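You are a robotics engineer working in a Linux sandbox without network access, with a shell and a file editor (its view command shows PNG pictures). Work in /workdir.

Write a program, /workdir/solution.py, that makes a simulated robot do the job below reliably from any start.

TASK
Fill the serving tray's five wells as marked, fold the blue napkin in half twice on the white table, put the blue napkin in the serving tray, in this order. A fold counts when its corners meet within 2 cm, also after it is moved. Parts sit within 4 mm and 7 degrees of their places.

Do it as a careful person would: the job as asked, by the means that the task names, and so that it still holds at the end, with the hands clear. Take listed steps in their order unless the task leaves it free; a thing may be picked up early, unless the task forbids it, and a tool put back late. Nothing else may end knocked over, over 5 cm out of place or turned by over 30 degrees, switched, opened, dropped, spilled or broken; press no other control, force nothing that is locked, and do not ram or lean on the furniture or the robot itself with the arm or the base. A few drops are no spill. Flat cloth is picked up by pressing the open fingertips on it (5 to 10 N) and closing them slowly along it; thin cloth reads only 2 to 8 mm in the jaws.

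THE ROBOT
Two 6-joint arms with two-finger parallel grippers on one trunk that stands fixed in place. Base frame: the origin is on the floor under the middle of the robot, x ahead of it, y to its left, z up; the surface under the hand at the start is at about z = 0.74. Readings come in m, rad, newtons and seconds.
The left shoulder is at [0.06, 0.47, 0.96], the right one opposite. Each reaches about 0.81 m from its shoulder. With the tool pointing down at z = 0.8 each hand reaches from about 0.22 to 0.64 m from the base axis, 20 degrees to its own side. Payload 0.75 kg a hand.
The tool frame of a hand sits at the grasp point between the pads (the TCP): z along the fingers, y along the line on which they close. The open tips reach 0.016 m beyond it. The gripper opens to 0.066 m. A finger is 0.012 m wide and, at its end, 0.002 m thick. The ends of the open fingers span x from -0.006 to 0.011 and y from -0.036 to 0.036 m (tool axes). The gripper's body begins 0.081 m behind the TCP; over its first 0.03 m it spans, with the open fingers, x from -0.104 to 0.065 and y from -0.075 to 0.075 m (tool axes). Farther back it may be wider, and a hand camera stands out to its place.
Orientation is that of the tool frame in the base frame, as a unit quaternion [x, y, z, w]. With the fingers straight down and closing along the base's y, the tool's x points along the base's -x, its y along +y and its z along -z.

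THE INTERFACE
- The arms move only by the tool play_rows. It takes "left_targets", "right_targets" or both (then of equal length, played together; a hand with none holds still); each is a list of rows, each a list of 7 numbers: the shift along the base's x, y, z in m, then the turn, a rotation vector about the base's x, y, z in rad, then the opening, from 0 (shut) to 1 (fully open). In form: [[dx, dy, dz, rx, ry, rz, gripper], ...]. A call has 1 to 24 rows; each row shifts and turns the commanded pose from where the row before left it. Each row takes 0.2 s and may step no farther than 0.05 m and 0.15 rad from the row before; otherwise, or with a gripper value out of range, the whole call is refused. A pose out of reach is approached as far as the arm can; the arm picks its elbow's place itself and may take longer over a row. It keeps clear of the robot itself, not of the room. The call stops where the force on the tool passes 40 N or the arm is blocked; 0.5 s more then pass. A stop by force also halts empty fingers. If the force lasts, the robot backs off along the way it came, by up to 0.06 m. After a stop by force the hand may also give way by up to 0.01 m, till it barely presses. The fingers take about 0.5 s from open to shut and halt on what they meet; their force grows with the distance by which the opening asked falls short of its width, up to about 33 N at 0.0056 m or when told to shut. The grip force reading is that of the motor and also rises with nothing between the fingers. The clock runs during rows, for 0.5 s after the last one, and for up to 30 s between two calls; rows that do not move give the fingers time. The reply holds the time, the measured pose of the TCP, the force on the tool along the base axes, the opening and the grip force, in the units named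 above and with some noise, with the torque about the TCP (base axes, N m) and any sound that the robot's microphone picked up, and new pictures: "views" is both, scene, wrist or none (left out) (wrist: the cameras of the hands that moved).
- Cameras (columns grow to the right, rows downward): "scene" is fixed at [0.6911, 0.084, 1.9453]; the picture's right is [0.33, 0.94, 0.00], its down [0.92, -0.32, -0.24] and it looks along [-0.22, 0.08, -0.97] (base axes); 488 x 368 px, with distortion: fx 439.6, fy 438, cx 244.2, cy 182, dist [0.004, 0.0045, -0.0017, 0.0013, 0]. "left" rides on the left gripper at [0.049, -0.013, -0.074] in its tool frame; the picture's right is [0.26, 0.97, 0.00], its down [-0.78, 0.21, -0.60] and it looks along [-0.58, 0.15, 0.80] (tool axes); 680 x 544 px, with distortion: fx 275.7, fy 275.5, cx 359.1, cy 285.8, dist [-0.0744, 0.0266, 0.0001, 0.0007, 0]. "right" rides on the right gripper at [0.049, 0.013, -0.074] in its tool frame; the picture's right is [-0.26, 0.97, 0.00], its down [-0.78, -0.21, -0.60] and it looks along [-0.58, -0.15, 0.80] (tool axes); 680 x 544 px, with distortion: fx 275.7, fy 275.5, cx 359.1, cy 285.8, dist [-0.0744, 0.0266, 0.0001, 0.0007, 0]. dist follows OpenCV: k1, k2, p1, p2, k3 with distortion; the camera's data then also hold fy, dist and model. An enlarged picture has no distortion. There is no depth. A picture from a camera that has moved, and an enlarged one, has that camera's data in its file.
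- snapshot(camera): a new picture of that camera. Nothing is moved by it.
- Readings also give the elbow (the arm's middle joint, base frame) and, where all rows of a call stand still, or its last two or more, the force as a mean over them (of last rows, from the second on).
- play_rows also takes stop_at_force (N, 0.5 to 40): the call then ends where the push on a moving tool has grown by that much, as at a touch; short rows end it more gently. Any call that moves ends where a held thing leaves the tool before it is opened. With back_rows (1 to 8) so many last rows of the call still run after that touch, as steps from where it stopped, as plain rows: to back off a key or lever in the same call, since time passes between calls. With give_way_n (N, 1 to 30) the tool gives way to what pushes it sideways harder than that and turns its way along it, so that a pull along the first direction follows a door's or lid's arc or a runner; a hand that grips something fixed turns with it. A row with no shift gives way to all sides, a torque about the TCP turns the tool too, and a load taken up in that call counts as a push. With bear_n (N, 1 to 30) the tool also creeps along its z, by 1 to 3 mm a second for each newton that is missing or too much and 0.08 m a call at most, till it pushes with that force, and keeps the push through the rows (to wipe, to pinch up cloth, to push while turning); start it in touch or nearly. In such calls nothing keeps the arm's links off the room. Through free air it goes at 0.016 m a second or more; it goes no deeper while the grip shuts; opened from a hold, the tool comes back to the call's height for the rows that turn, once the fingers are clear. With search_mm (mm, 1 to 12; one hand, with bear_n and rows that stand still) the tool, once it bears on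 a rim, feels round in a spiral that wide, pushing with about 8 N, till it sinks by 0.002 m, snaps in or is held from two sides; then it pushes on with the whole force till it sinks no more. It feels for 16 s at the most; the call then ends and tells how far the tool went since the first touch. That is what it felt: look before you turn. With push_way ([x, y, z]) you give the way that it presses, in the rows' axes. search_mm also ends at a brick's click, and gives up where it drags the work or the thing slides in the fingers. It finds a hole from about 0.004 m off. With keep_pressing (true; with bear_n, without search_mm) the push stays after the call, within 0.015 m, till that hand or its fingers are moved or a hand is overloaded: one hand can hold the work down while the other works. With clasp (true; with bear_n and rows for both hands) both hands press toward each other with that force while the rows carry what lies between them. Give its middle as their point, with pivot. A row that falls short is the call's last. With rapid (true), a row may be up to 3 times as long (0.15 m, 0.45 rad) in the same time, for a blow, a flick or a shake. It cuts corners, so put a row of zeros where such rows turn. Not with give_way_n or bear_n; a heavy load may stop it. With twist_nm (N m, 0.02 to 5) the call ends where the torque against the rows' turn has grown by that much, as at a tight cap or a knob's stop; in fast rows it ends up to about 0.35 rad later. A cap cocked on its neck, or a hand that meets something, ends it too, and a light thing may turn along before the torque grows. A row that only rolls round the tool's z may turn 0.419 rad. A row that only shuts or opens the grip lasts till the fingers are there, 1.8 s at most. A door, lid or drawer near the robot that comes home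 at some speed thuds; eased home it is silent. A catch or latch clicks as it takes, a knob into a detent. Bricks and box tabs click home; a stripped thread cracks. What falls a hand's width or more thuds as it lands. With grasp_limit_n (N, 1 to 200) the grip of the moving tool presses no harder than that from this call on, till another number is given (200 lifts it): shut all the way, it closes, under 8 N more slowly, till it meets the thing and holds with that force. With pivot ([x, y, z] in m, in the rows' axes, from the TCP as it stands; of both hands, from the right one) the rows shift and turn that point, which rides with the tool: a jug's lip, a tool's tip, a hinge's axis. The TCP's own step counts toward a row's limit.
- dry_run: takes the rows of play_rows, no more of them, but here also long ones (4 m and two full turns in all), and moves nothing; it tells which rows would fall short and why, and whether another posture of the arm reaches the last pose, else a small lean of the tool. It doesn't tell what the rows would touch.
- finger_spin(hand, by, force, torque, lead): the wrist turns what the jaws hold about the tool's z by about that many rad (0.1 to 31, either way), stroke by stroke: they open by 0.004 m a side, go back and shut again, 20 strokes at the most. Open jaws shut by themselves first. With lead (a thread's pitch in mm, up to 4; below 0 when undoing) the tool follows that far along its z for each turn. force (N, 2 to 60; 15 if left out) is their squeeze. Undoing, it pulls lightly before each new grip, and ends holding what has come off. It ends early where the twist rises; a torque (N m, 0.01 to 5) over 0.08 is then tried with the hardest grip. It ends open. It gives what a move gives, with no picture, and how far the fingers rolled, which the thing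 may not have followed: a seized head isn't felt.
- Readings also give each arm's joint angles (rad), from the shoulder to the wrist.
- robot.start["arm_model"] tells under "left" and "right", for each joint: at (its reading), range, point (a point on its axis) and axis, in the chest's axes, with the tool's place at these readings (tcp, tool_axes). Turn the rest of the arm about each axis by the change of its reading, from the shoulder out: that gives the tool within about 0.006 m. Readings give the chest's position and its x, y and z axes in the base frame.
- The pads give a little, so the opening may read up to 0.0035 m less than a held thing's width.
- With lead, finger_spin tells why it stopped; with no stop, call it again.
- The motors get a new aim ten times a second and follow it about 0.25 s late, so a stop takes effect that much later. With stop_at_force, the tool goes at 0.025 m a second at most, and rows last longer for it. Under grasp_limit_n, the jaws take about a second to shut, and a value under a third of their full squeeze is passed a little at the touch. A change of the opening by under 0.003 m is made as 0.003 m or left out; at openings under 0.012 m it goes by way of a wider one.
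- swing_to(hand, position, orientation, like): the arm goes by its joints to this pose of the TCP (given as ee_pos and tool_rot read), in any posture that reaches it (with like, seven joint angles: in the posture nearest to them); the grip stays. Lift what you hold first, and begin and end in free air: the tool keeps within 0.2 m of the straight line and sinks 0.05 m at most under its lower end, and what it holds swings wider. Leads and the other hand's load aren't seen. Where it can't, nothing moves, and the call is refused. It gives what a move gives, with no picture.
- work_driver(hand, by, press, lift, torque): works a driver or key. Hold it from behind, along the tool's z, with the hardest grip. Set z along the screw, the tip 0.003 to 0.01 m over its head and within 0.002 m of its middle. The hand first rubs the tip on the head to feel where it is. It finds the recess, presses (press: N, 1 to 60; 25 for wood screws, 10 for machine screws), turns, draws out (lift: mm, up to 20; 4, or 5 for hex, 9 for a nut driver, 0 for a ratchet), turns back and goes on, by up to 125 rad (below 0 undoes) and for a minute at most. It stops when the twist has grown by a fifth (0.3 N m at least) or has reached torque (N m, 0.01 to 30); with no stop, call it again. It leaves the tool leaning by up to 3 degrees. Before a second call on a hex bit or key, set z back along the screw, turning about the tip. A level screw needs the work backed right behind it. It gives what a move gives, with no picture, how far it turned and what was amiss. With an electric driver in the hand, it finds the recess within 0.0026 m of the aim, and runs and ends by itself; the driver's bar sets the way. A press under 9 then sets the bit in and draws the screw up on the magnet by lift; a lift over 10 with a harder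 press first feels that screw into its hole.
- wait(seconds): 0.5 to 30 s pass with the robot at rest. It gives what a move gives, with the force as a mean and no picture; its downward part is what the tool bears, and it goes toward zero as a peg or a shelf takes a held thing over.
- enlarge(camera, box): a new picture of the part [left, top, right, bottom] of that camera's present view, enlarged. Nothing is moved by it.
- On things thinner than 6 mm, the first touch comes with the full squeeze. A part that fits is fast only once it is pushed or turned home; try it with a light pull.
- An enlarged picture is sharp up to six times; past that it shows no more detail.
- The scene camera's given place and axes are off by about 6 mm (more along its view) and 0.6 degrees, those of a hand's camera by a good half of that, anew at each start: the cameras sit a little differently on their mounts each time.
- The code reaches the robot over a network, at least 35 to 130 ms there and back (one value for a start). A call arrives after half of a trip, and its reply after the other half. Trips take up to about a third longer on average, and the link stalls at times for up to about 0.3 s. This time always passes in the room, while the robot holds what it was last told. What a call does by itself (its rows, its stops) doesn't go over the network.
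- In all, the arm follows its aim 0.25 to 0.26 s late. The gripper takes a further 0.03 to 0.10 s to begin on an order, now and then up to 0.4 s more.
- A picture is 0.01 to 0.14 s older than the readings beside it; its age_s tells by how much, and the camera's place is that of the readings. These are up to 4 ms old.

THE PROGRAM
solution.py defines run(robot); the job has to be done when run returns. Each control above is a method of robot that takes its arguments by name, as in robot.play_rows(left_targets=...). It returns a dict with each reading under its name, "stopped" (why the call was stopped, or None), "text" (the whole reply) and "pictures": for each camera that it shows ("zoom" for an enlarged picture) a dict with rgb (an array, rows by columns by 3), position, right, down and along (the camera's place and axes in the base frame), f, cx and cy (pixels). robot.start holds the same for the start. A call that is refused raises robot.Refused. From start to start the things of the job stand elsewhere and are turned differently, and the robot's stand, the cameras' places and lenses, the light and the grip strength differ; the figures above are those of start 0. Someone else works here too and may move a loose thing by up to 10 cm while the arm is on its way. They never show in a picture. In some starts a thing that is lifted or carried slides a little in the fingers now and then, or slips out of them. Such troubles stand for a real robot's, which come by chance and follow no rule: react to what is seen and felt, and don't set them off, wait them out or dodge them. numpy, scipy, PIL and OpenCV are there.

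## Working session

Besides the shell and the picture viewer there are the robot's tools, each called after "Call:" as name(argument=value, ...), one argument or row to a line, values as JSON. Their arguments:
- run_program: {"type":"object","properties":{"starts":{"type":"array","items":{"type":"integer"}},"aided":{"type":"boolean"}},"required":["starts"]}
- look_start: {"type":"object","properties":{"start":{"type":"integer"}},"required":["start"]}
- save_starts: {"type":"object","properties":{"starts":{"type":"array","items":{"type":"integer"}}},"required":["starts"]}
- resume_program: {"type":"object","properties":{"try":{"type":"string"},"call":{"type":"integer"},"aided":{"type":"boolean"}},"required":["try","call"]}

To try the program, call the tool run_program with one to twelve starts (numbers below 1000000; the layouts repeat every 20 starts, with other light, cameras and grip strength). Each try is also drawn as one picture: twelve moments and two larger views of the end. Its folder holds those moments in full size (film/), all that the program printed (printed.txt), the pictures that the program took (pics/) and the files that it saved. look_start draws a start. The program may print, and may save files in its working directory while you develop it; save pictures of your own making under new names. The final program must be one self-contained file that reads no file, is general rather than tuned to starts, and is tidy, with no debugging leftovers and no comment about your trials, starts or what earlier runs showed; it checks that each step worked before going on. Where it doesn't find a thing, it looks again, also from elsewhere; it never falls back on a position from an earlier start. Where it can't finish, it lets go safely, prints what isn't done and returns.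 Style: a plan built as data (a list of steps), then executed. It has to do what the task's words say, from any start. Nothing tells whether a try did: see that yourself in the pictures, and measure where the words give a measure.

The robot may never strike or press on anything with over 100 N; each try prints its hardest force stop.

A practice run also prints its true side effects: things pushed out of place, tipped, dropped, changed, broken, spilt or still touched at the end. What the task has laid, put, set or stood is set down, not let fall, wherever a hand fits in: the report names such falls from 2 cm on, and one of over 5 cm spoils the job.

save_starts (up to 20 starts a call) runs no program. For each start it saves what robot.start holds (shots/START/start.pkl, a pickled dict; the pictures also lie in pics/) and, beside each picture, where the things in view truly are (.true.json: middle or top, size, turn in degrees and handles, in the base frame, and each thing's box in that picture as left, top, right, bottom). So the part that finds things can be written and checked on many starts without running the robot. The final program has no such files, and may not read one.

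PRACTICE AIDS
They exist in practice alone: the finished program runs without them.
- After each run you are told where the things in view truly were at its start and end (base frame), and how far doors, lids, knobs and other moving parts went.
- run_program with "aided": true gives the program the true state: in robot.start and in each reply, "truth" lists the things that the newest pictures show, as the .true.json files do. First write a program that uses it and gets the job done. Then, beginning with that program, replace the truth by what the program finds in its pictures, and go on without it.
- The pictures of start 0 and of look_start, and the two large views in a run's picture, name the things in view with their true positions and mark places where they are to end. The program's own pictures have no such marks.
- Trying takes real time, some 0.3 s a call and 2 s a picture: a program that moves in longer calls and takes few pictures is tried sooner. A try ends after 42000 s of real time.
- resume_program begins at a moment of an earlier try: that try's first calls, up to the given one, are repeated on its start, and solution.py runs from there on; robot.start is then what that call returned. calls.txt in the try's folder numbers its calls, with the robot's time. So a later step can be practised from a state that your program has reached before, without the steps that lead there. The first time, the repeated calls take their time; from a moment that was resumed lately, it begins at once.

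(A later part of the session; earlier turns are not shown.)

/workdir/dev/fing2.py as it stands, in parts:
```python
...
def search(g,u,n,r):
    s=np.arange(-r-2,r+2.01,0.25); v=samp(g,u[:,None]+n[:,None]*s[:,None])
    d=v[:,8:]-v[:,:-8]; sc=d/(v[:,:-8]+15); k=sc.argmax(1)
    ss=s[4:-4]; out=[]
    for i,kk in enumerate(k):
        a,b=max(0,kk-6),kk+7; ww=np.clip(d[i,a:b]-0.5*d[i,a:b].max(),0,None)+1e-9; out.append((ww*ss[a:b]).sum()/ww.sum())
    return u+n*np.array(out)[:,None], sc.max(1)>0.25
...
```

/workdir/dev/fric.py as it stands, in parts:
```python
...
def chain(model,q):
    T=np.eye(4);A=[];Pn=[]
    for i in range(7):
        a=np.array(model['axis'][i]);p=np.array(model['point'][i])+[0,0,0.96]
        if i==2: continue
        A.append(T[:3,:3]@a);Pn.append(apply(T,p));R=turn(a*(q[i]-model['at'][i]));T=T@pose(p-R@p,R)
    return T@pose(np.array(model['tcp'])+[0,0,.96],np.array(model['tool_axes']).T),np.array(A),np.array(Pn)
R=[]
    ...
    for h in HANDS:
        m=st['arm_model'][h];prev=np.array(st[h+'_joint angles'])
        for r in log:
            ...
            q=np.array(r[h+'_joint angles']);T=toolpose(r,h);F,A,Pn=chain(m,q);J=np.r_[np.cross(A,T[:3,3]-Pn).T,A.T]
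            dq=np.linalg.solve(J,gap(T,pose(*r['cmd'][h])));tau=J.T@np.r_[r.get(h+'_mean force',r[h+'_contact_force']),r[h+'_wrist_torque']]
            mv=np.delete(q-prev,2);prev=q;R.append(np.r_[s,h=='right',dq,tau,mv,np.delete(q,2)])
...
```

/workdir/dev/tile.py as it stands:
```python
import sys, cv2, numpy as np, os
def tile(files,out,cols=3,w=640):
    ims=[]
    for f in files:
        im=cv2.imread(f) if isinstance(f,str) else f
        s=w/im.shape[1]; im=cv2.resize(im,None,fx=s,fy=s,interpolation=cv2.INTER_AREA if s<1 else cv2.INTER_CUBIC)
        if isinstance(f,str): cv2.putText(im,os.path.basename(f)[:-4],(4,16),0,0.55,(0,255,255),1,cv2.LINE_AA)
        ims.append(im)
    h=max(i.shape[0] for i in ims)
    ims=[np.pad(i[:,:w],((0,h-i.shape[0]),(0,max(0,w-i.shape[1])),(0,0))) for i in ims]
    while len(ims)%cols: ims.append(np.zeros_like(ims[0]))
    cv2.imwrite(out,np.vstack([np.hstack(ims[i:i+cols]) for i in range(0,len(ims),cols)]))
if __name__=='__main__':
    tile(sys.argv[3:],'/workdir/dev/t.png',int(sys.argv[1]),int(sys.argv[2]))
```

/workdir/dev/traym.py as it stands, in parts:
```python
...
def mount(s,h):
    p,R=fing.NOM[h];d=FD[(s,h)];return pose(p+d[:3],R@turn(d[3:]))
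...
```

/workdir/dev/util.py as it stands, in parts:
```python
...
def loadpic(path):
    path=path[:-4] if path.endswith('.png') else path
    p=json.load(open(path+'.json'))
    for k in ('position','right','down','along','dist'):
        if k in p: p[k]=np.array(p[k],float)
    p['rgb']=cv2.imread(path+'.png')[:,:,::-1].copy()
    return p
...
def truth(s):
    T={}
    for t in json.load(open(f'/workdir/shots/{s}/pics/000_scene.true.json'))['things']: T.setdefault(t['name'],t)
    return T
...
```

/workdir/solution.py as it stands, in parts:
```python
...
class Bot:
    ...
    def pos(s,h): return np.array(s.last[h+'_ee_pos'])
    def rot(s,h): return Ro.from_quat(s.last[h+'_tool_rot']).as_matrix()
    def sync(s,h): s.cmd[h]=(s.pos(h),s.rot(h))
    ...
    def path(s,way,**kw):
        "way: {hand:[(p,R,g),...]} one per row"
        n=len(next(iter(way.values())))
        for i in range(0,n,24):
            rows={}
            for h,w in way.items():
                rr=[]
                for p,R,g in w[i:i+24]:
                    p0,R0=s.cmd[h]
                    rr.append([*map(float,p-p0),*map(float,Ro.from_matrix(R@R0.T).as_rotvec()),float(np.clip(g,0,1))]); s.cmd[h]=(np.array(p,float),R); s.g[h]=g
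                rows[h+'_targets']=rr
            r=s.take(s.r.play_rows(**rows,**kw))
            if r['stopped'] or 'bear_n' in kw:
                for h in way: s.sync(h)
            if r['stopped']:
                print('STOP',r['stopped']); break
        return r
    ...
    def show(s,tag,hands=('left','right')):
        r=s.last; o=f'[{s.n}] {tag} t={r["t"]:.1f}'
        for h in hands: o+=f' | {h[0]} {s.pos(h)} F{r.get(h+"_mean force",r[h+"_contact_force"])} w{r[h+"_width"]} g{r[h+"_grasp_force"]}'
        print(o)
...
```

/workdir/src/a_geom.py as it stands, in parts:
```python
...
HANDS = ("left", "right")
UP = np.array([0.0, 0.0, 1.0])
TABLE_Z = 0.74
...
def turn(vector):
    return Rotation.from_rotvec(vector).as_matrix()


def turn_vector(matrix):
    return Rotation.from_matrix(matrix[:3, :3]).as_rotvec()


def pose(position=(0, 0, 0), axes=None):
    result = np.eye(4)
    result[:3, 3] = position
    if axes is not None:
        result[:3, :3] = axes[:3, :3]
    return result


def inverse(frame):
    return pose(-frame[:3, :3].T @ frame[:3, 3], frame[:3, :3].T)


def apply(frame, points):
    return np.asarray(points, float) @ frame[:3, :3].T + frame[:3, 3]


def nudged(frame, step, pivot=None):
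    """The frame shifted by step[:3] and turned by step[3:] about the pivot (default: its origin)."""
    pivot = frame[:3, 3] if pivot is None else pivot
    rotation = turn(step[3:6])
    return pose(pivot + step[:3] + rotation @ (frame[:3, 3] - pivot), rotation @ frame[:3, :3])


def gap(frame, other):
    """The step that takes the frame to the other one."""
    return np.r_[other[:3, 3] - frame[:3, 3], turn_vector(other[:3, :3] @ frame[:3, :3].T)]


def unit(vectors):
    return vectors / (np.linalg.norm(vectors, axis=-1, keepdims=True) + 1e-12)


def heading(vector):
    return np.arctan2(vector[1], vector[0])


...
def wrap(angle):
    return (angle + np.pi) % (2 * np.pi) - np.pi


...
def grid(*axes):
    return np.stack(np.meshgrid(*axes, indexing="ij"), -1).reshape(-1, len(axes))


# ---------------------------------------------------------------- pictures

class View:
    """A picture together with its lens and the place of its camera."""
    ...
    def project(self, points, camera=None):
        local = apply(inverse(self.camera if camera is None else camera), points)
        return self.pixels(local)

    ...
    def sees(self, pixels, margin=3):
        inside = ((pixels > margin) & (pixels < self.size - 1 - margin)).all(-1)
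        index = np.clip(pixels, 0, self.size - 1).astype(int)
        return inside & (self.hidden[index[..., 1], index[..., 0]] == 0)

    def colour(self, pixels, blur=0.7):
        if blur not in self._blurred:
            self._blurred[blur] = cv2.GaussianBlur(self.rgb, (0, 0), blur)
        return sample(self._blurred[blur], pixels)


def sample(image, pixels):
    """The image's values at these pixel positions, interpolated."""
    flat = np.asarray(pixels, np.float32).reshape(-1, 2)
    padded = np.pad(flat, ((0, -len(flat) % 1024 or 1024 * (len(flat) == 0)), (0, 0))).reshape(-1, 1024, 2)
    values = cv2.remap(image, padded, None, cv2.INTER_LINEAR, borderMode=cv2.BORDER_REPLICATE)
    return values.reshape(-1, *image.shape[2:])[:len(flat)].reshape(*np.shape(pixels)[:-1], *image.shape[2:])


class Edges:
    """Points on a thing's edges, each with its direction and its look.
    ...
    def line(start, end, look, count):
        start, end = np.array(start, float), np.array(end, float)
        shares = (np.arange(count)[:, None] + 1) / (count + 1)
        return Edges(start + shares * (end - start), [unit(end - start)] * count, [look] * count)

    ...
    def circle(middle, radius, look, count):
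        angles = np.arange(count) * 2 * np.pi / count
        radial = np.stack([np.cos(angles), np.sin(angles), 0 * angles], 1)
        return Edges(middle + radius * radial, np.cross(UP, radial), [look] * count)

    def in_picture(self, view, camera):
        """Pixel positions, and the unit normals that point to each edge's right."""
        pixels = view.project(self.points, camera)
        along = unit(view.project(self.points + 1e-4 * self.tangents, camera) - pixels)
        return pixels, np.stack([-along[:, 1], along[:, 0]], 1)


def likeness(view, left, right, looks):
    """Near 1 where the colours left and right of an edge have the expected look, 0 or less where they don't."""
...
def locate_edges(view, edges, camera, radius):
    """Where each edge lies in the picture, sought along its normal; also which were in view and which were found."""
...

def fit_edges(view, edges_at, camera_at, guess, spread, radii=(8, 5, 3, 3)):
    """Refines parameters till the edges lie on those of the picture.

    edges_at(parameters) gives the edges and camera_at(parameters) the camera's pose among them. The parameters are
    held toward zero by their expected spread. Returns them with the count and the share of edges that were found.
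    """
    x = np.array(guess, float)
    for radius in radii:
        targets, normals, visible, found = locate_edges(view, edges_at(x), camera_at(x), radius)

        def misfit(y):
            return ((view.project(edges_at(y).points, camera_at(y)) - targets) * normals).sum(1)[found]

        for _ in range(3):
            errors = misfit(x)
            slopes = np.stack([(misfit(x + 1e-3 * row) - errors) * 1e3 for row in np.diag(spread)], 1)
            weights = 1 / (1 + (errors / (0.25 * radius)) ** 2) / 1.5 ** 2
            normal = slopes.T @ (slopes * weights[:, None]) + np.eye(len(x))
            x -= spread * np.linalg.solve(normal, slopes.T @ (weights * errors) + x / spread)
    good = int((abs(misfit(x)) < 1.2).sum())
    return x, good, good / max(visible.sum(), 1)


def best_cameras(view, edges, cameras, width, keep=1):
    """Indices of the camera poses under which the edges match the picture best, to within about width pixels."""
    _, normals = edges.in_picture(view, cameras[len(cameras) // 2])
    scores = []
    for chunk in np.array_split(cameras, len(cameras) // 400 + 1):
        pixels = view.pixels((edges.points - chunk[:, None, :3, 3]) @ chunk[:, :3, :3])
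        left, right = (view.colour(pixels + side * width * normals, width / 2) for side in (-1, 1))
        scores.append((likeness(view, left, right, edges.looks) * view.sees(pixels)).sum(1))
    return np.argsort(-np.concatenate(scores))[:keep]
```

```bash
cd /workdir; python3 - <<'E'
s=open('src/a_geom.py').read()
a=s.index('def fit_edges'); b=s.index('def best_cameras')
s=s[:a]+'''class Fit:
    """Parameters refined till a model's edges lie on those of a picture.

    edges_at(parameters) gives the edges and camera_at(parameters) the camera's pose among them. The parameters are
    scaled so that each is expected to be about 1 or less, and are held toward zero by that much.
    """

    def __init__(self, view, edges_at, camera_at, guess, radii=(8, 5, 3, 3)):
        x = np.array(guess, float)
        for radius in radii:
            targets, normals, visible, found = locate_edges(view, edges_at(x), camera_at(x), radius)

            def misfit(y):
                return ((view.project(edges_at(y).points, camera_at(y)) - targets) * normals).sum(1)[found]

            errors = misfit(x)
            slopes = np.stack([(misfit(x + 1e-3 * row) - errors) * 1e3 for row in np.eye(len(x))], 1)
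            for _ in range(4):
                weights = 1 / (1 + (errors / (0.25 * radius)) ** 2) / 1.5 ** 2
                normal = slopes.T @ (slopes * weights[:, None]) + np.eye(len(x))
                x -= np.linalg.solve(normal, slopes.T @ (weights * errors) + x)
                errors = misfit(x)
        self.x, self.covariance = x, np.linalg.inv(normal)
        self.count = int((abs(errors) < 1.2).sum())
        self.share = self.count / max(visible.sum(), 1)


'''+s[b:]
a=s.index('def best_cameras')
s=s[:a]+'''def best_camera(view, edges, camera, pivot, steps, width):
    """Of the camera's poses after these steps about the pivot, the one under which the edges match best."""
    edges = edges[view.sees(view.project(edges.points, camera), -20)]
    if len(edges) < 10:
        return camera
    edges = edges[::len(edges) // 200 + 1]
    _, normals = edges.in_picture(view, camera)
    scores = []
    for chunk in np.array_split(steps, len(steps) // 400 + 1):
        turns = Rotation.from_rotvec(chunk[:, 3:]).as_matrix()
        places = pivot + chunk[:, :3] + turns @ (camera[:3, 3] - pivot)
        pixels = view.pixels((edges.points - places[:, None]) @ (turns @ camera[:3, :3]))
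        left, right = (view.colour(pixels + side * width * normals, width / 2) for side in (-1, 1))
        scores.append((likeness(view, left, right, edges.looks) * view.sees(pixels)).sum(1))
    return nudged(camera, steps[np.concatenate(scores).argmax()], pivot)
'''
open('src/a_geom.py','w').write(s)
E
cat > src/b_arm.py <<'E'


# ---------------------------------------------------------------- the arms

FULL_OPENING = 0.066
TIP = np.array([0.0035, 0.0, 0.016])
FINGER_OUTLINE = np.array([[0.01593, 0.01748, -0.02], [0.00856, 0.0005, 0.01757],
                           [-0.00134, 0.00007, 0.01647], [-0.02433, 0.00638, -0.048]])
FINGER_LOOK = (-1.0, -0.9, -0.9, 0.0)
MOVING_JOINTS = [0, 1, 3, 4, 5, 6]
LONGEST_SPAN = 0.592


class Trouble(Exception):
    """A step did not work out."""


def finger_outlines(width):
    return [(FINGER_OUTLINE + [0, width / 2, 0]) * [1, side, 1] for side in (-1, 1)]


def finger_edges(width):
    edges = Edges()
    for outline in finger_outlines(width):
        for index, count in enumerate((14, 5, 20)):
            ends = outline[index:index + 2]
            edges += Edges.line(*(ends if outline[0, 1] > 0 else ends[::-1]), FINGER_LOOK, count)
    return edges


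class Arm:
    """One arm: its kinematics, and what the pictures have shown of how its tool truly lies.

    The error of the readings is put down to offsets of the six joints, of the tool on the wrist, and of the whole arm
    in the scene camera's frame. Each fitted hand picture refines these offsets.
    """

    SPREAD = np.r_[0.012, 0.012, 0.015, 0.03, 0.025, 0.04, [0.001] * 3, 0.004, 0.004, 0.01, 0.015, 0.015, 0.002, 0.012]
    UNEXPLAINED = np.r_[[0.001] * 3, [0.003] * 3]

    def __init__(self, name, start):
        self.name = name
        model = start["arm_model"][name]
        chest = pose(start["chest position"], np.array(start["chest axes"]).T)
        self.joint_points = apply(chest, np.array(model["point"])[MOVING_JOINTS])
        self.joint_axes = unit(np.array(model["axis"])[MOVING_JOINTS] @ chest[:3, :3].T)
        self.rest_angles = np.array(model["at"])[MOVING_JOINTS]
        self.limits = np.array(model["range"])[MOVING_JOINTS]
        self.rest_tool = chest @ pose(model["tcp"], Rotation.from_matrix(np.array(model["tool_axes"]).T).as_matrix())
        self.shoulder = self.joint_points[1]
        self.wrist = apply(inverse(self.rest_tool), self.joint_points[4])
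        self.offsets = np.zeros(len(self.SPREAD))
        self.covariance = np.diag(self.SPREAD ** 2)
        self.extra = np.zeros(6)
        self.read(start)
        self.aim, self.opening = self.reading, min(self.width, FULL_OPENING)
        self.mount = inverse(self.reading) @ View(start["pictures"][name]).camera
        self.mount_known = False

    def read(self, reply):
        name = self.name
        self.reading = pose(reply[name + "_ee_pos"], Rotation.from_quat(reply[name + "_tool_rot"]).as_matrix())
        self.angles = np.array(reply[name + "_joint angles"])[MOVING_JOINTS]
        self.width = reply[name + "_width"]
        self.force = np.array(reply.get(name + "_mean force", reply[name + "_contact_force"]))
        self.torque = np.array(reply[name + "_wrist_torque"])

    def kinematics(self, angles):
        """The tool's pose at these joint angles, and how it moves with each of them."""
        frame, axes, points = np.eye(4), [], []
        for axis, point, change in zip(self.joint_axes, self.joint_points, angles - self.rest_angles):
            axes.append(frame[:3, :3] @ axis)
            points.append(apply(frame, point))
            rotation = cv2.Rodrigues(axis * change)[0]
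            frame = frame @ pose(point - rotation @ point, rotation)
        tool = frame @ self.rest_tool
        return tool, np.r_[np.cross(axes, tool[:3, 3] - points).T, np.transpose(axes)]

    def angles_for(self, tool):
        """The joint angles that give this pose, with the elbow up and the wrist not flipped."""
        reach = apply(tool, self.wrist) - self.shoulder
        rest_reach = self.joint_points[4] - self.shoulder
        swing = wrap(heading(reach) - heading(rest_reach)) * self.joint_axes[0, 2]
        angles = np.r_[self.rest_angles[0] + swing, 0.3, 1.6, 0.0, 1.2, 0.0]
        angles[5] = turn_vector(tool[:3, :3] @ self.kinematics(angles)[0][:3, :3].T) @ self.kinematics(angles)[1][3:, 5]
        for _ in range(12):
            reached, slopes = self.kinematics(angles)
            step = np.linalg.solve(slopes.T @ slopes + 1e-5 * np.eye(6), slopes.T @ gap(reached, tool))
            angles = angles + step / max(1.0, 2.5 * abs(step).max())
            if abs(step).max() < 1e-3:
                break
        return angles

    def span(self, tool):
        return np.linalg.norm(apply(tool, self.wrist) - self.shoulder)

    def bearing(self, point):
        return heading(point - self.shoulder)

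    def reaches(self, tool, spare=0.0):
        if self.span(tool) > LONGEST_SPAN - spare:
            return False
        angles = self.angles_for(tool)
        return bool((angles > self.limits[:, 0] + 0.12).all() and (angles < self.limits[:, 1] - 0.12).all())

    def effects(self, reading, angles):
        """How each of the offsets shifts and turns the tool."""
        axes = np.kron(np.eye(2), reading[:3, :3])
        about_up = np.r_[np.cross(UP, reading[:3, 3] - [0.5, 0.1, 0]), UP]
        return np.c_[self.kinematics(angles)[1], axes, np.eye(6)[:, :3], about_up]

    @property
    def tool(self):
        """Where the tool truly is."""
        return nudged(self.reading, self.effects(self.reading, self.angles) @ self.offsets + self.extra)

    def reading_for(self, tool):
        """The reading at which the tool truly has this pose."""
        error = self.effects(tool, self.angles_for(tool)) @ self.offsets + self.extra
        return nudged(tool, -error)

    def run_up(self, reading):
        """A pose just short of this one for every joint; coming from there, friction holds the arm back alike."""
        slopes = self.kinematics(self.angles_for(reading))[1]
        sideways = -np.sign(slopes[:3, 0] @ slopes[:3, 3])
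        return nudged(reading, -slopes @ np.radians([0.9, 2.2, -1.5, 2.0 * sideways, -2.2, 2.0]))

    def find_mount(self, view):
        """Finds where the hand camera sits on the tool from the outline of the fingers."""
        edges = finger_edges(self.width)
        across, along = np.arange(-0.010, 0.0101, 0.0014), np.arange(-0.018, 0.0181, 0.003)
        shifts = grid(across, across, along) @ self.mount[:3, :3].T
        rough = best_camera(view, edges, self.mount, np.zeros(3), np.c_[shifts, 0 * shifts], 4)
        spread = np.r_[[0.006] * 3, [0.005] * 3]
        fit = Fit(view, lambda x: edges, lambda x: nudged(self.mount, x * spread), gap(self.mount, rough) / spread)
        if fit.share > 0.8 and fit.count > 55:
            self.mount, self.mount_known = nudged(self.mount, fit.x * spread), True

    def view(self, picture):
        """A hand picture with the camera's true pose as far as known, and the fingers marked as hiding the rest."""
        view = View(picture)
        if not self.mount_known:
            self.find_mount(view)
        view.camera = self.tool @ self.mount
        for back, tip, far_tip, root in finger_outlines(self.width):
            outline = np.r_[np.linspace(tip + 1.8 * (back - tip), tip, 8),
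                            np.linspace(far_tip, far_tip + 1.3 * (root - far_tip), 8)]
            pixels = view.project(outline, self.mount)
            border = view.size[0] * (tip[1] > 0)
            rest = [[pixels[-1, 0], 2 * view.size[1]], [border, 2 * view.size[1]], [border, pixels[0, 1]]]
            cv2.fillPoly(view.hidden, [np.r_[pixels, rest].astype(np.int32)], 1)
        view.hidden = cv2.dilate(view.hidden, np.ones((5, 5)))
        return view

    def take_bearings(self, view, edges_from, least=50):
        """Refines the offsets from known edges in a hand picture; edges_from(eye) gives those seen from there."""
        effects = self.effects(self.reading, self.angles)
        root = np.linalg.cholesky(self.covariance)
        steps = np.c_[effects @ root, np.diag(self.UNEXPLAINED)]
        expected = effects @ self.offsets
        tool = nudged(self.reading, expected)
        camera, guess = tool @ self.mount, np.zeros(steps.shape[1])
        edges = edges_from(camera[:3, 3])
        doubt = np.linalg.norm(steps, axis=1)
        if doubt[3:].max() > 0.012 or doubt[:3].max() > 0.004:
            shifts, turns = np.arange(-0.036, 0.0361, 0.006), np.arange(-0.12, 0.121, 0.03)
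            rough = best_camera(view, edges, camera, tool[:3, 3], grid(shifts, shifts, [0], [0], [0], turns), 5)
            shifts, turns = np.array([-0.005, 0, 0.005]), np.arange(-0.03, 0.031, 0.015)
            rough = best_camera(view, edges, rough, tool[:3, 3], grid(shifts, shifts, shifts, turns, turns, turns), 3)
            guess = np.linalg.pinv(steps) @ gap(tool, rough @ inverse(self.mount))
        fit = Fit(view, lambda x: edges, lambda x: nudged(self.reading, expected + steps @ x) @ self.mount, guess)
        note("bearings", self.name, fit.count, round(fit.share, 2), round(np.linalg.norm(fit.x), 1), 1e3 * (steps @ fit.x))
        if fit.count < least or fit.share < 0.6 or np.linalg.norm(fit.x) > 6:
            return False
        size = len(self.offsets)
        self.offsets = self.offsets + root @ fit.x[:size]
        self.covariance = root @ fit.covariance[:size, :size] @ root.T + np.diag((0.01 * self.SPREAD) ** 2)
        self.extra = self.UNEXPLAINED * fit.x[size:]
        view.camera = self.tool @ self.mount
        return True


def between(start, end, share):
    return nudged(start, share * gap(start, end))


def straight(start, end, step):
    """Poses from after start up to end, no farther apart than step."""
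    way = gap(start, end)
    count = int(max(1, np.ceil(np.linalg.norm(way[:3]) / step), np.ceil(np.linalg.norm(way[3:]) / 0.14)))
    return [nudged(start, way * (index + 1) / count) for index in range(count)]


def raised(tool, height):
    return pose(tool[:3, 3] + UP * height, tool)


def tip_at(point, axes):
    """The tool pose that puts the middle between the fingertips at this point."""
    return pose(point - axes[:3, :3] @ TIP, axes)


class Body:
    """The robot: moves its arms to true poses and takes its pictures."""

    def __init__(self, robot):
        self.robot = robot
        self.arms = {name: Arm(name, robot.start) for name in HANDS}
        self.left, self.right = self.arms["left"], self.arms["right"]
        self.overview = View(robot.start["pictures"]["scene"])
        self.pictures = {}
        for arm in self.arms.values():
            arm.view(robot.start["pictures"][arm.name])

    def play(self, ways, openings=None, **options):
        """Plays a list of readings for each arm, a row each; returns why the arms stopped early, if they did.

        An arm's opening is one number, reached gradually, or a list with one for each row.
        """
        count = max(len(way) for way in ways.values())
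        plans = {}
        for arm, way in ways.items():
            opening = (openings or {}).get(arm, arm.opening)
            widths = opening if np.ndim(opening) else np.linspace(arm.opening, opening, count + 1)[1:]
            plans[arm] = list(zip(way + way[-1:] * (count - len(way)), widths))
        for first in range(0, count, 24):
            rows = {}
            for arm, plan in plans.items():
                rows[arm.name + "_targets"] = []
                for reading, width in plan[first:first + 24]:
                    row = np.r_[gap(arm.aim, reading), np.clip(width / FULL_OPENING, 0, 1)]
                    rows[arm.name + "_targets"].append(row.tolist())
                    arm.aim, arm.opening = reading, width
            last = first + 24 >= count
            reply = self.robot.play_rows(**rows, **{key: value for key, value in options.items()
                                                    if last or key != "views"})
            self.pictures = reply["pictures"]
            for arm in self.arms.values():
                arm.read(reply)
            for arm in plans:
                lag = gap(arm.reading, arm.aim)
                lost = reply["stopped"] or "bear_n" in options or np.linalg.norm(lag[:3]) > 0.025
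                if lost:
                    arm.aim = arm.reading
            trace(self, reply, plans)
            if reply["stopped"]:
                return reply["stopped"]
        return None

    def route(self, arm, tools, step):
        way = [arm.aim]
        for tool in tools:
            way += straight(way[-1], arm.reading_for(tool), step)
        return way[1:]

    def move(self, goals, openings=None, step=0.045, rest=0, **options):
        """Moves each arm through its true pose or list of them; the arms start together."""
        ways = {arm: self.route(arm, goal if isinstance(goal, list) else [goal], step) for arm, goal in goals.items()}
        return self.play({arm: way + way[-1:] * rest for arm, way in ways.items()}, openings, **options)

    def grip(self, openings, rows=1, **options):
        return self.play({arm: [arm.aim] * rows for arm in openings}, openings, **options)

    def settle(self, goals, via=None, openings=None, within=(0.0007, 0.006), tries=3, **options):
        """Brings the arms to their true poses despite the joints' friction, by way of the poses in via."""
        readings = {arm: arm.reading_for(goal) for arm, goal in goals.items()}
        for attempt in range(tries):
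            ways = {}
            for arm, reading in readings.items():
                way = [arm.aim] + self.route(arm, (via or {}).get(arm, []) if attempt == 0 else [], 0.045)
                start = arm.run_up(reading)
                ways[arm] = way[1:] + straight(way[-1], start, 0.045) + [start, between(start, reading, 0.6), reading, reading]
            stopped = self.play(ways, openings, **(options if tries == 1 else {}))
            if stopped:
                raise Trouble(f"an arm was stopped on its way ({stopped})")
            errors = {arm: gap(arm.reading, reading) for arm, reading in readings.items()}
            for arm in readings:
                note("settle", arm.name, 1e3 * errors[arm][:3], np.degrees(errors[arm][3:]))
                arm.aim = arm.reading
            readings = {arm: readings[arm] for arm, error in errors.items()
                        if np.linalg.norm(error[:3]) > within[0] or np.linalg.norm(error[3:]) > within[1]}
            if not readings:
                break

    def hand_view(self, arm):
        """What the hand camera shows now."""
        if arm.name not in self.pictures:
            self.pictures.update(self.robot.snapshot(camera=arm.name)["pictures"])
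        return arm.view(self.pictures[arm.name])

    def scene_view(self, points=None):
        """A new picture from the scene camera, enlarged round the points if there are any."""
        if points is None:
            return View(self.robot.snapshot(camera="scene")["pictures"]["scene"])
        pixels = self.overview.project(points)
        low = np.clip(pixels.min(0), 0, self.overview.size - 20)
        high = np.clip(pixels.max(0), low + 20, self.overview.size)
        return View(self.robot.enlarge(camera="scene", box=[int(v) for v in (*low, *high)])["pictures"]["zoom"])
E
cat > src/z_dev.py <<'E'


# ---- development aids
import time, os, pickle
np.set_printoptions(precision=1, suppress=True, linewidth=200)
T0 = time.time()
CALLS = [0]
TRUTH = {}
def note(*a): print("   ", *a)
def trace(body, reply, plans):
    odd = [l for l in reply["text"].split("\n") if not l.startswith(("left_", "right_", "chest", "t:")) and "joints allow" not in l]
    o = f'[{CALLS[0]}] t={reply["t"]:.1f} ({time.time()-T0:.0f})'
    for arm in plans: o += f' | {arm.name[0]} {1e3*arm.tool[:3,3]} F{arm.force} T{100*arm.torque} w{1e3*arm.width:.1f}'
    print(o, *odd, reply["stopped"] or "")
class Spy:
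    def __init__(s, robot):
        s._r = robot; s.start = robot.start; s.Refused = robot.Refused; s.log = [("start", {}, robot.start)]; s._see(robot.start)
    def _see(s, r):
        seen = set()
        for t in r.get("truth") or []:
            if t["name"] not in seen: TRUTH[t["name"]] = t; seen.add(t["name"])
    def __getattr__(s, name):
        def call(**k):
            r = getattr(s._r, name)(**k); CALLS[0] += 1; s._see(r); s.log.append((name, k, r)); return r
        return call
def nap(tag=""):
    t = TRUTH.get("blue napkin")
    if t is None: return
    c = np.array(t["own_corners"]); d = lambda i, j: round(1e3 * np.linalg.norm(c[i] - c[j]))
    print("    NAPKIN", tag, (1e3 * c).round().astype(int).tolist(), t["top_z"], t["lies_open"], "d03 d12 d01 d23", d(0, 3), d(1, 2), d(0, 1), d(2, 3)); return c
def start_number():
    import re
    return int(re.search(r"start(\d+)", os.getcwd()).group(1))
E
cat > src/c_cloth_see.py <<'E'


# ---------------------------------------------------------------- seeing the napkin

CLOTH_Z = TABLE_Z + 0.0015
CHECK_LOOK = (0.85, 0.52, 0.17, 0.25)


class Map:
    """A picture redrawn as seen from straight above, on a level plane; rows run along x and columns along y."""

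    def __init__(self, view, low, high, height, cell=0.001):
        self.low, self.cell, self.height = np.array(low[:2], float), cell, height
        axes = [np.arange(a, b, cell) for a, b in zip(low[:2], high[:2])]
        self.points = grid(*axes, [height]).reshape(len(axes[0]), len(axes[1]), 3)
        pixels = view.project(self.points)
        self.seen = view.sees(pixels, 0)
        self.rgb = view.colour(pixels, 0.5) * self.seen[..., None]
        bright = self.rgb[self.seen] if self.seen.any() else np.ones((1, 3))
        self.white = np.median(bright[bright.min(1) >= np.percentile(bright.min(1), 85)], 0)
        self.shade = self.rgb / np.maximum(self.white, 1)

    def place(self, columns_rows):
        cells = np.asarray(columns_rows, float).reshape(-1, 2)[:, ::-1]
        return np.c_[self.low + cells * self.cell, np.full(len(cells), self.height)]

    def cells(self, points):
        return ((np.asarray(points)[..., :2] - self.low) / self.cell)[..., ::-1]

    def blueness(self):
        red, _, blue = np.moveaxis(self.shade, -1, 0)
        return (blue - red) / (blue + red + 0.1)


def check_edges(plan):
    """The outlines of the napkin's dark squares."""
    dark = plan.blueness() > 0.27
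    red = cv2.GaussianBlur(plan.shade[..., 0], (0, 0), 0.8)
    slope = np.stack(np.gradient(cv2.GaussianBlur(red, (0, 0), 1.2))[::-1], -1)
    edges = Edges()
    for outline in cv2.findContours(dark.astype(np.uint8), cv2.RETR_LIST, cv2.CHAIN_APPROX_NONE)[0]:
        if cv2.contourArea(outline) * plan.cell ** 2 < 4e-4:
            continue
        cells = outline[::8, 0].astype(np.float32)
        outward = unit(sample(slope, cells))
        offsets = np.arange(-4, 4.1, 0.25)
        rise = np.maximum(np.gradient(sample(red, cells[:, None] + outward[:, None] * offsets[:, None]), axis=1), 0)
        weights = np.maximum(rise - 0.5 * rise.max(1, keepdims=True), 0) + 1e-9
        cells = cells + outward * ((weights * offsets).sum(1) / weights.sum(1))[:, None]
        across = np.c_[outward[:, ::-1], np.zeros(len(cells))]
        edges += Edges(plan.place(cells), np.cross(UP, across), [CHECK_LOOK] * len(cells))[rise.sum(1) > 0.2]
    return edges
E
cat > dev/build.sh <<'E'
#!/bin/bash
cd /workdir; cat src/[a-y]_*.py src/z_dev.py "$@" > solution.py; python3 -m py_compile solution.py
E
chmod +x dev/build.sh
cat > dev/t1.py <<'E'
import sys; sys.path.insert(0,'/workdir/dev'); sys.path.insert(0,'/workdir')
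from util import *
from solution import *
import solution as S
from tile import tile
def draw(view,E,cam=None,r=3):
    cam=view.camera if cam is None else cam
    im=np.clip((view.rgb/255.)**0.7*280,0,255).astype(np.uint8)[:,:,::-1].copy()
    q,n,vis,fd=locate_edges(view,E,cam,r);u,_=E.in_picture(view,cam)
    for a,v,f in zip(u,vis,fd):
        if v: cv2.circle(im,(int(a[0]*16),int(a[1]*16)),20,(0,255,0) if f else (0,0,255),-1,cv2.LINE_AA,4)
    return im
if __name__=='__main__':
    FM,FD=pickle.load(open('dev/fing.pkl','rb'));import fing
    for s in range(20):
        st=start(s)
        for h in HANDS:
            a=Arm(h,st);a.view(st['pictures'][h]);p,R=fing.NOM[h];d=FD[(s,h)];g=gap(pose(p+d[:3],R@turn(d[3:])),a.mount)
            if not a.mount_known or abs(g[:3]).max()>0.0005: print(s,h,a.mount_known,1e3*g)
    ims=[]
    for s in (9,5,0):
        st,log=pickle.load(open(f'runs/006_start{s}/log.pkl','rb'));v=View(loadpic(f'runs/006_start{s}/pics/004_zoom'))
        c=np.array(truth(s)['blue napkin']['centre']);plan=Map(v,c-0.25,c+0.25,CLOTH_Z);E=check_edges(plan);print(len(E));ims.append(draw(v,E))
        a=Arm('right',st);a.view(st['pictures']['right'])
        for i,r in enumerate(log[2:]):
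            a.read(r);w=a.view(r['pictures']['right']);ok=a.take_bearings(w,lambda eye:E)
            if i<3: ims.append(draw(w,E))
        print(np.degrees(a.offsets[:6]),a.offsets[12:]*1e3)
    tile(ims,'dev/t.png',4,480)
E
dev/build.sh; time python3 dev/t1.py
```

```text
0 left False [-5.6  0.9  4.1  2.6 -5.4  6.1]
0 right False [ 0.2 -0.4  1.6  6.4  4.4 -3.5]
1 left False [-1.9 -0.6  1.2  2.6 -0.7  3.4]
1 right False [ 3.5  1.5 -5.4 -3.3 -1.1 -2.8]
2 left False [-2.6  0.3  6.5 -2.8 -0.9  0.9]
2 right False [ 0.5 -1.6 -2.1  0.3  4.3 -7.5]
3 left False [-0.2  1.   3.8  3.6 -0.5  8. ]
3 right False [-2.8 -2.9  0.3 -8.1 -0.9  1. ]
4 left False [0.  2.5 2.  5.4 1.5 4.1]
4 right False [-1.2 -0.6  7.6 -1.4  5.3 -3.3]
5 left False [ 4.5 -0.7 -4.7  4.2 -2.7  0.6]
5 right False [ 2.9  2.3 -2.9 -1.6 -1.5  2.5]
6 left False [ 0.3  0.9  7.9 -1.5 -1.1  2.9]
6 right False [ 1.2  0.4 -3.9  5.3 -1.7 -3.5]
7 left False [ 2.6 -1.3 -4.1  0.8 -3.1 -0.8]
7 right False [ 1.5  3.3 -9.1 -7.3  3.6 -3.6]
8 left False [ 2.5 -0.9 -1.6  4.3 -1.1  5.6]
8 right False [-1.1 -1.2  5.   2.3  0.3 -1. ]
9 left False [-4.5  4.9  2.6 -1.1  0.8  7.2]
9 right False [ 2.9  1.9 -3.4 -2.   1.4  2. ]
10 left False [-3.7  3.5  5.2 -3.   1.5  2.9]
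10 right False [ 1.9  1.1  3.3 -7.  -1.4 -6.2]
11 left False [-1.4  1.8  5.7  0.1  0.5  7.1]
11 right False [ 1.6  0.7 -3.3  4.2 -0.5 -3.8]
12 left False [-3.7 -0.7 -5.  -3.6 -0.2  4.1]
12 right False [ 0.9  1.6 -3.4  7.2 -4.7 -6.2]
13 left False [0.  1.8 3.  2.1 0.5 0.7]
13 right False [ 0.6  0.   1.5 -0.7  7.2 -4.2]
14 left False [-1.2  0.3 -5.   6.  -5.8  4.6]
14 right False [-2.1  2.  -1.9  2.   0.3  0.2]
15 left False [-1.  -1.2  3.9  1.2  2.3  6.1]
15 right False [-2.6  0.3  2.6 -2.9 -3.1  2. ]
16 left False [ 1.7  0.1 -3.   0.7  6.4  6.1]
16 right False [-0.2  0.1 -0.9 -6.1  5.3 -3.2]
17 left False [ 9.2 -1.  -5.5  5.2 -4.5 -1.6]
17 right False [ 1.6  0.  -4.3  4.3 -2.5  0.3]
18 left False [-2.2  0.1  2.6 -3.7  1.7  2.2]
18 right False [ 3.2  0.8  0.1 -2.1 -1.8  0.8]
19 left False [-2.1  0.7  3.7  2.7 -1.7  7.6]
19 right False [ 1.8 -2.1 -3.9 -3.1  0.7  3.7]
804
    bearings right 611 0.98 1.4 [  1.9   1.4  -2.8  -2.6 -28.1  40.3]
    bearings right 614 0.99 1.5 [-0.1  2.7 -0.1 -0.6 -5.  -1.2]
    bearings right 407 0.99 3.2 [-0.5  5.3  0.7  3.7  0.7  2.1]
    bearings right 587 0.98 1.2 [0.9 1.  0.3 2.1 0.1 1.5]
    bearings right 236 0.96 1.2 [ 0.9 -1.7  0.4 -1.4  0.7 -1.2]
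    bearings right 522 0.98 1.5 [ 0.5 -1.3  1.   2.1  0.   1.6]
    bearings right 374 0.97 0.8 [ 0.3 -0.7  0.4  0.4 -0.4  0.8]
    bearings right 343 1.0 1.8 [-0.   1.8  0.5  3.1  0.5 -0.7]
    bearings right 217 0.97 1.7 [-1.2 -1.8 -0.4 -1.7  0.4 -0.5]
    bearings right 238 0.98 1.1 [-0.8 -0.8 -0.3 -0.8 -0.4  0.4]
    bearings right 434 0.99 0.6 [ 0.  -0.3 -0.1 -1.5  0.3 -1.1]
    bearings right 491 0.99 0.8 [-0.3 -0.4 -0.2 -2.2 -0.2 -0.3]
    bearings right 393 0.98 1.0 [-0.  -0.6 -0.2 -2.6  0.7  0.6]
    bearings right 237 0.95 0.4 [-0.4 -0.1 -0.  -0.5  0.4 -0.3]
[ 0.2  0.4 -0.7 -1.2 -0.6 -1.7] [-6.8  1.7 -0.9 -0. ]
801
    bearings right 615 0.99 1.3 [  6.1  11.5   0.2   3.8  24.9 -14.6]
    bearings right 404 1.0 3.1 [-0.4  5.8  2.5  1.9 -0.9  4.6]
    bearings right 518 0.98 1.5 [-1.   1.3 -0.5  2.7 -1.2 -0.1]
    bearings right 588 0.98 1.2 [ 0.1 -1.1 -0.4  1.8  1.7  1.3]
    bearings right 628 0.99 1.4 [ 0.5 -1.3 -1.  -0.7  0.6 -0.7]
    bearings right 554 0.98 1.8 [ 0.  -2.1  0.4  2.6  3.  -2. ]
    bearings right 367 0.96 1.6 [-0.8 -1.6 -0.5 -0.7  2.7 -1.5]
    bearings right 354 0.96 1.1 [ 0.  -1.  -0.5  0.1  0.5  1.7]
    bearings right 405 0.97 0.6 [-0.1 -0.4 -0.4 -0.4  1.  -0.7]
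    bearings right 567 1.0 2.8 [ 2.   1.2  2.1  4.  -0.1 -1.2]
    bearings right 416 0.95 1.5 [0.4 1.3 0.7 2.9 0.5 0.6]
    bearings right 628 0.98 2.9 [-0.5  0.7  1.6  6.6  3.6  4.9]
    bearings right 620 0.98 0.6 [-0.3 -0.2 -0.   0.9  0.1  1.5]
    bearings right 612 0.98 0.6 [-0.1 -0.2  0.2  0.7  1.3  0.4]
[-0.2 -0.1 -0.4  1.   1.2  0.2] [ 6.6 11.9 -0.7 -5.2]
818
    bearings right 577 0.99 1.9 [ -7.6 -14.7   4.9 -14.8  15.  -54.5]
    bearings right 498 0.97 2.0 [-2.4 -2.7  0.3  5.   8.3  5.9]
    bearings right 584 0.97 1.1 [-0.7 -0.5 -0.  -0.3  3.9  0.2]
    bearings right 645 0.99 0.9 [-0.7 -0.   0.3  1.6 -1.7  1.3]
    bearings right 528 0.99 1.4 [ 2.2  0.5  0.  -2.8 -1.9  0.4]
    bearings right 294 0.98 0.6 [ 0.3 -0.6 -0.2 -0.7  0.3  0.2]
    bearings right 637 0.99 1.5 [ 0.5  1.5  0.4  2.3  1.6 -0.1]
    bearings right 385 0.98 0.6 [-0.4  0.2 -0.5 -0.7 -0.3  0.7]
    bearings right 603 0.98 1.6 [-1.3  0.6  0.5  2.   2.1  3. ]
    bearings right 658 0.99 0.6 [-0.1 -0.3  0.1  0.2  0.7  1.4]
    bearings right 564 0.98 0.9 [ 0.7  0.1  0.3 -1.3  1.   0.8]
    bearings right 391 0.98 0.6 [ 0.2 -0.2  0.1 -1.1  1.2 -0.1]
    bearings right 527 0.99 1.4 [ 0.4 -0.8 -0.9 -0.9  0.9 -3.1]
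    bearings right 408 0.99 0.6 [-0.   0.6 -0.  -0.3  0.4 -0.2]
[ 0.1 -0.3  0.3 -0.2  1.   3.4] [ -4.7 -13.1   2.3   4.5]
real	0m10.019s
user	0m9.829s
sys	0m0.389s
```

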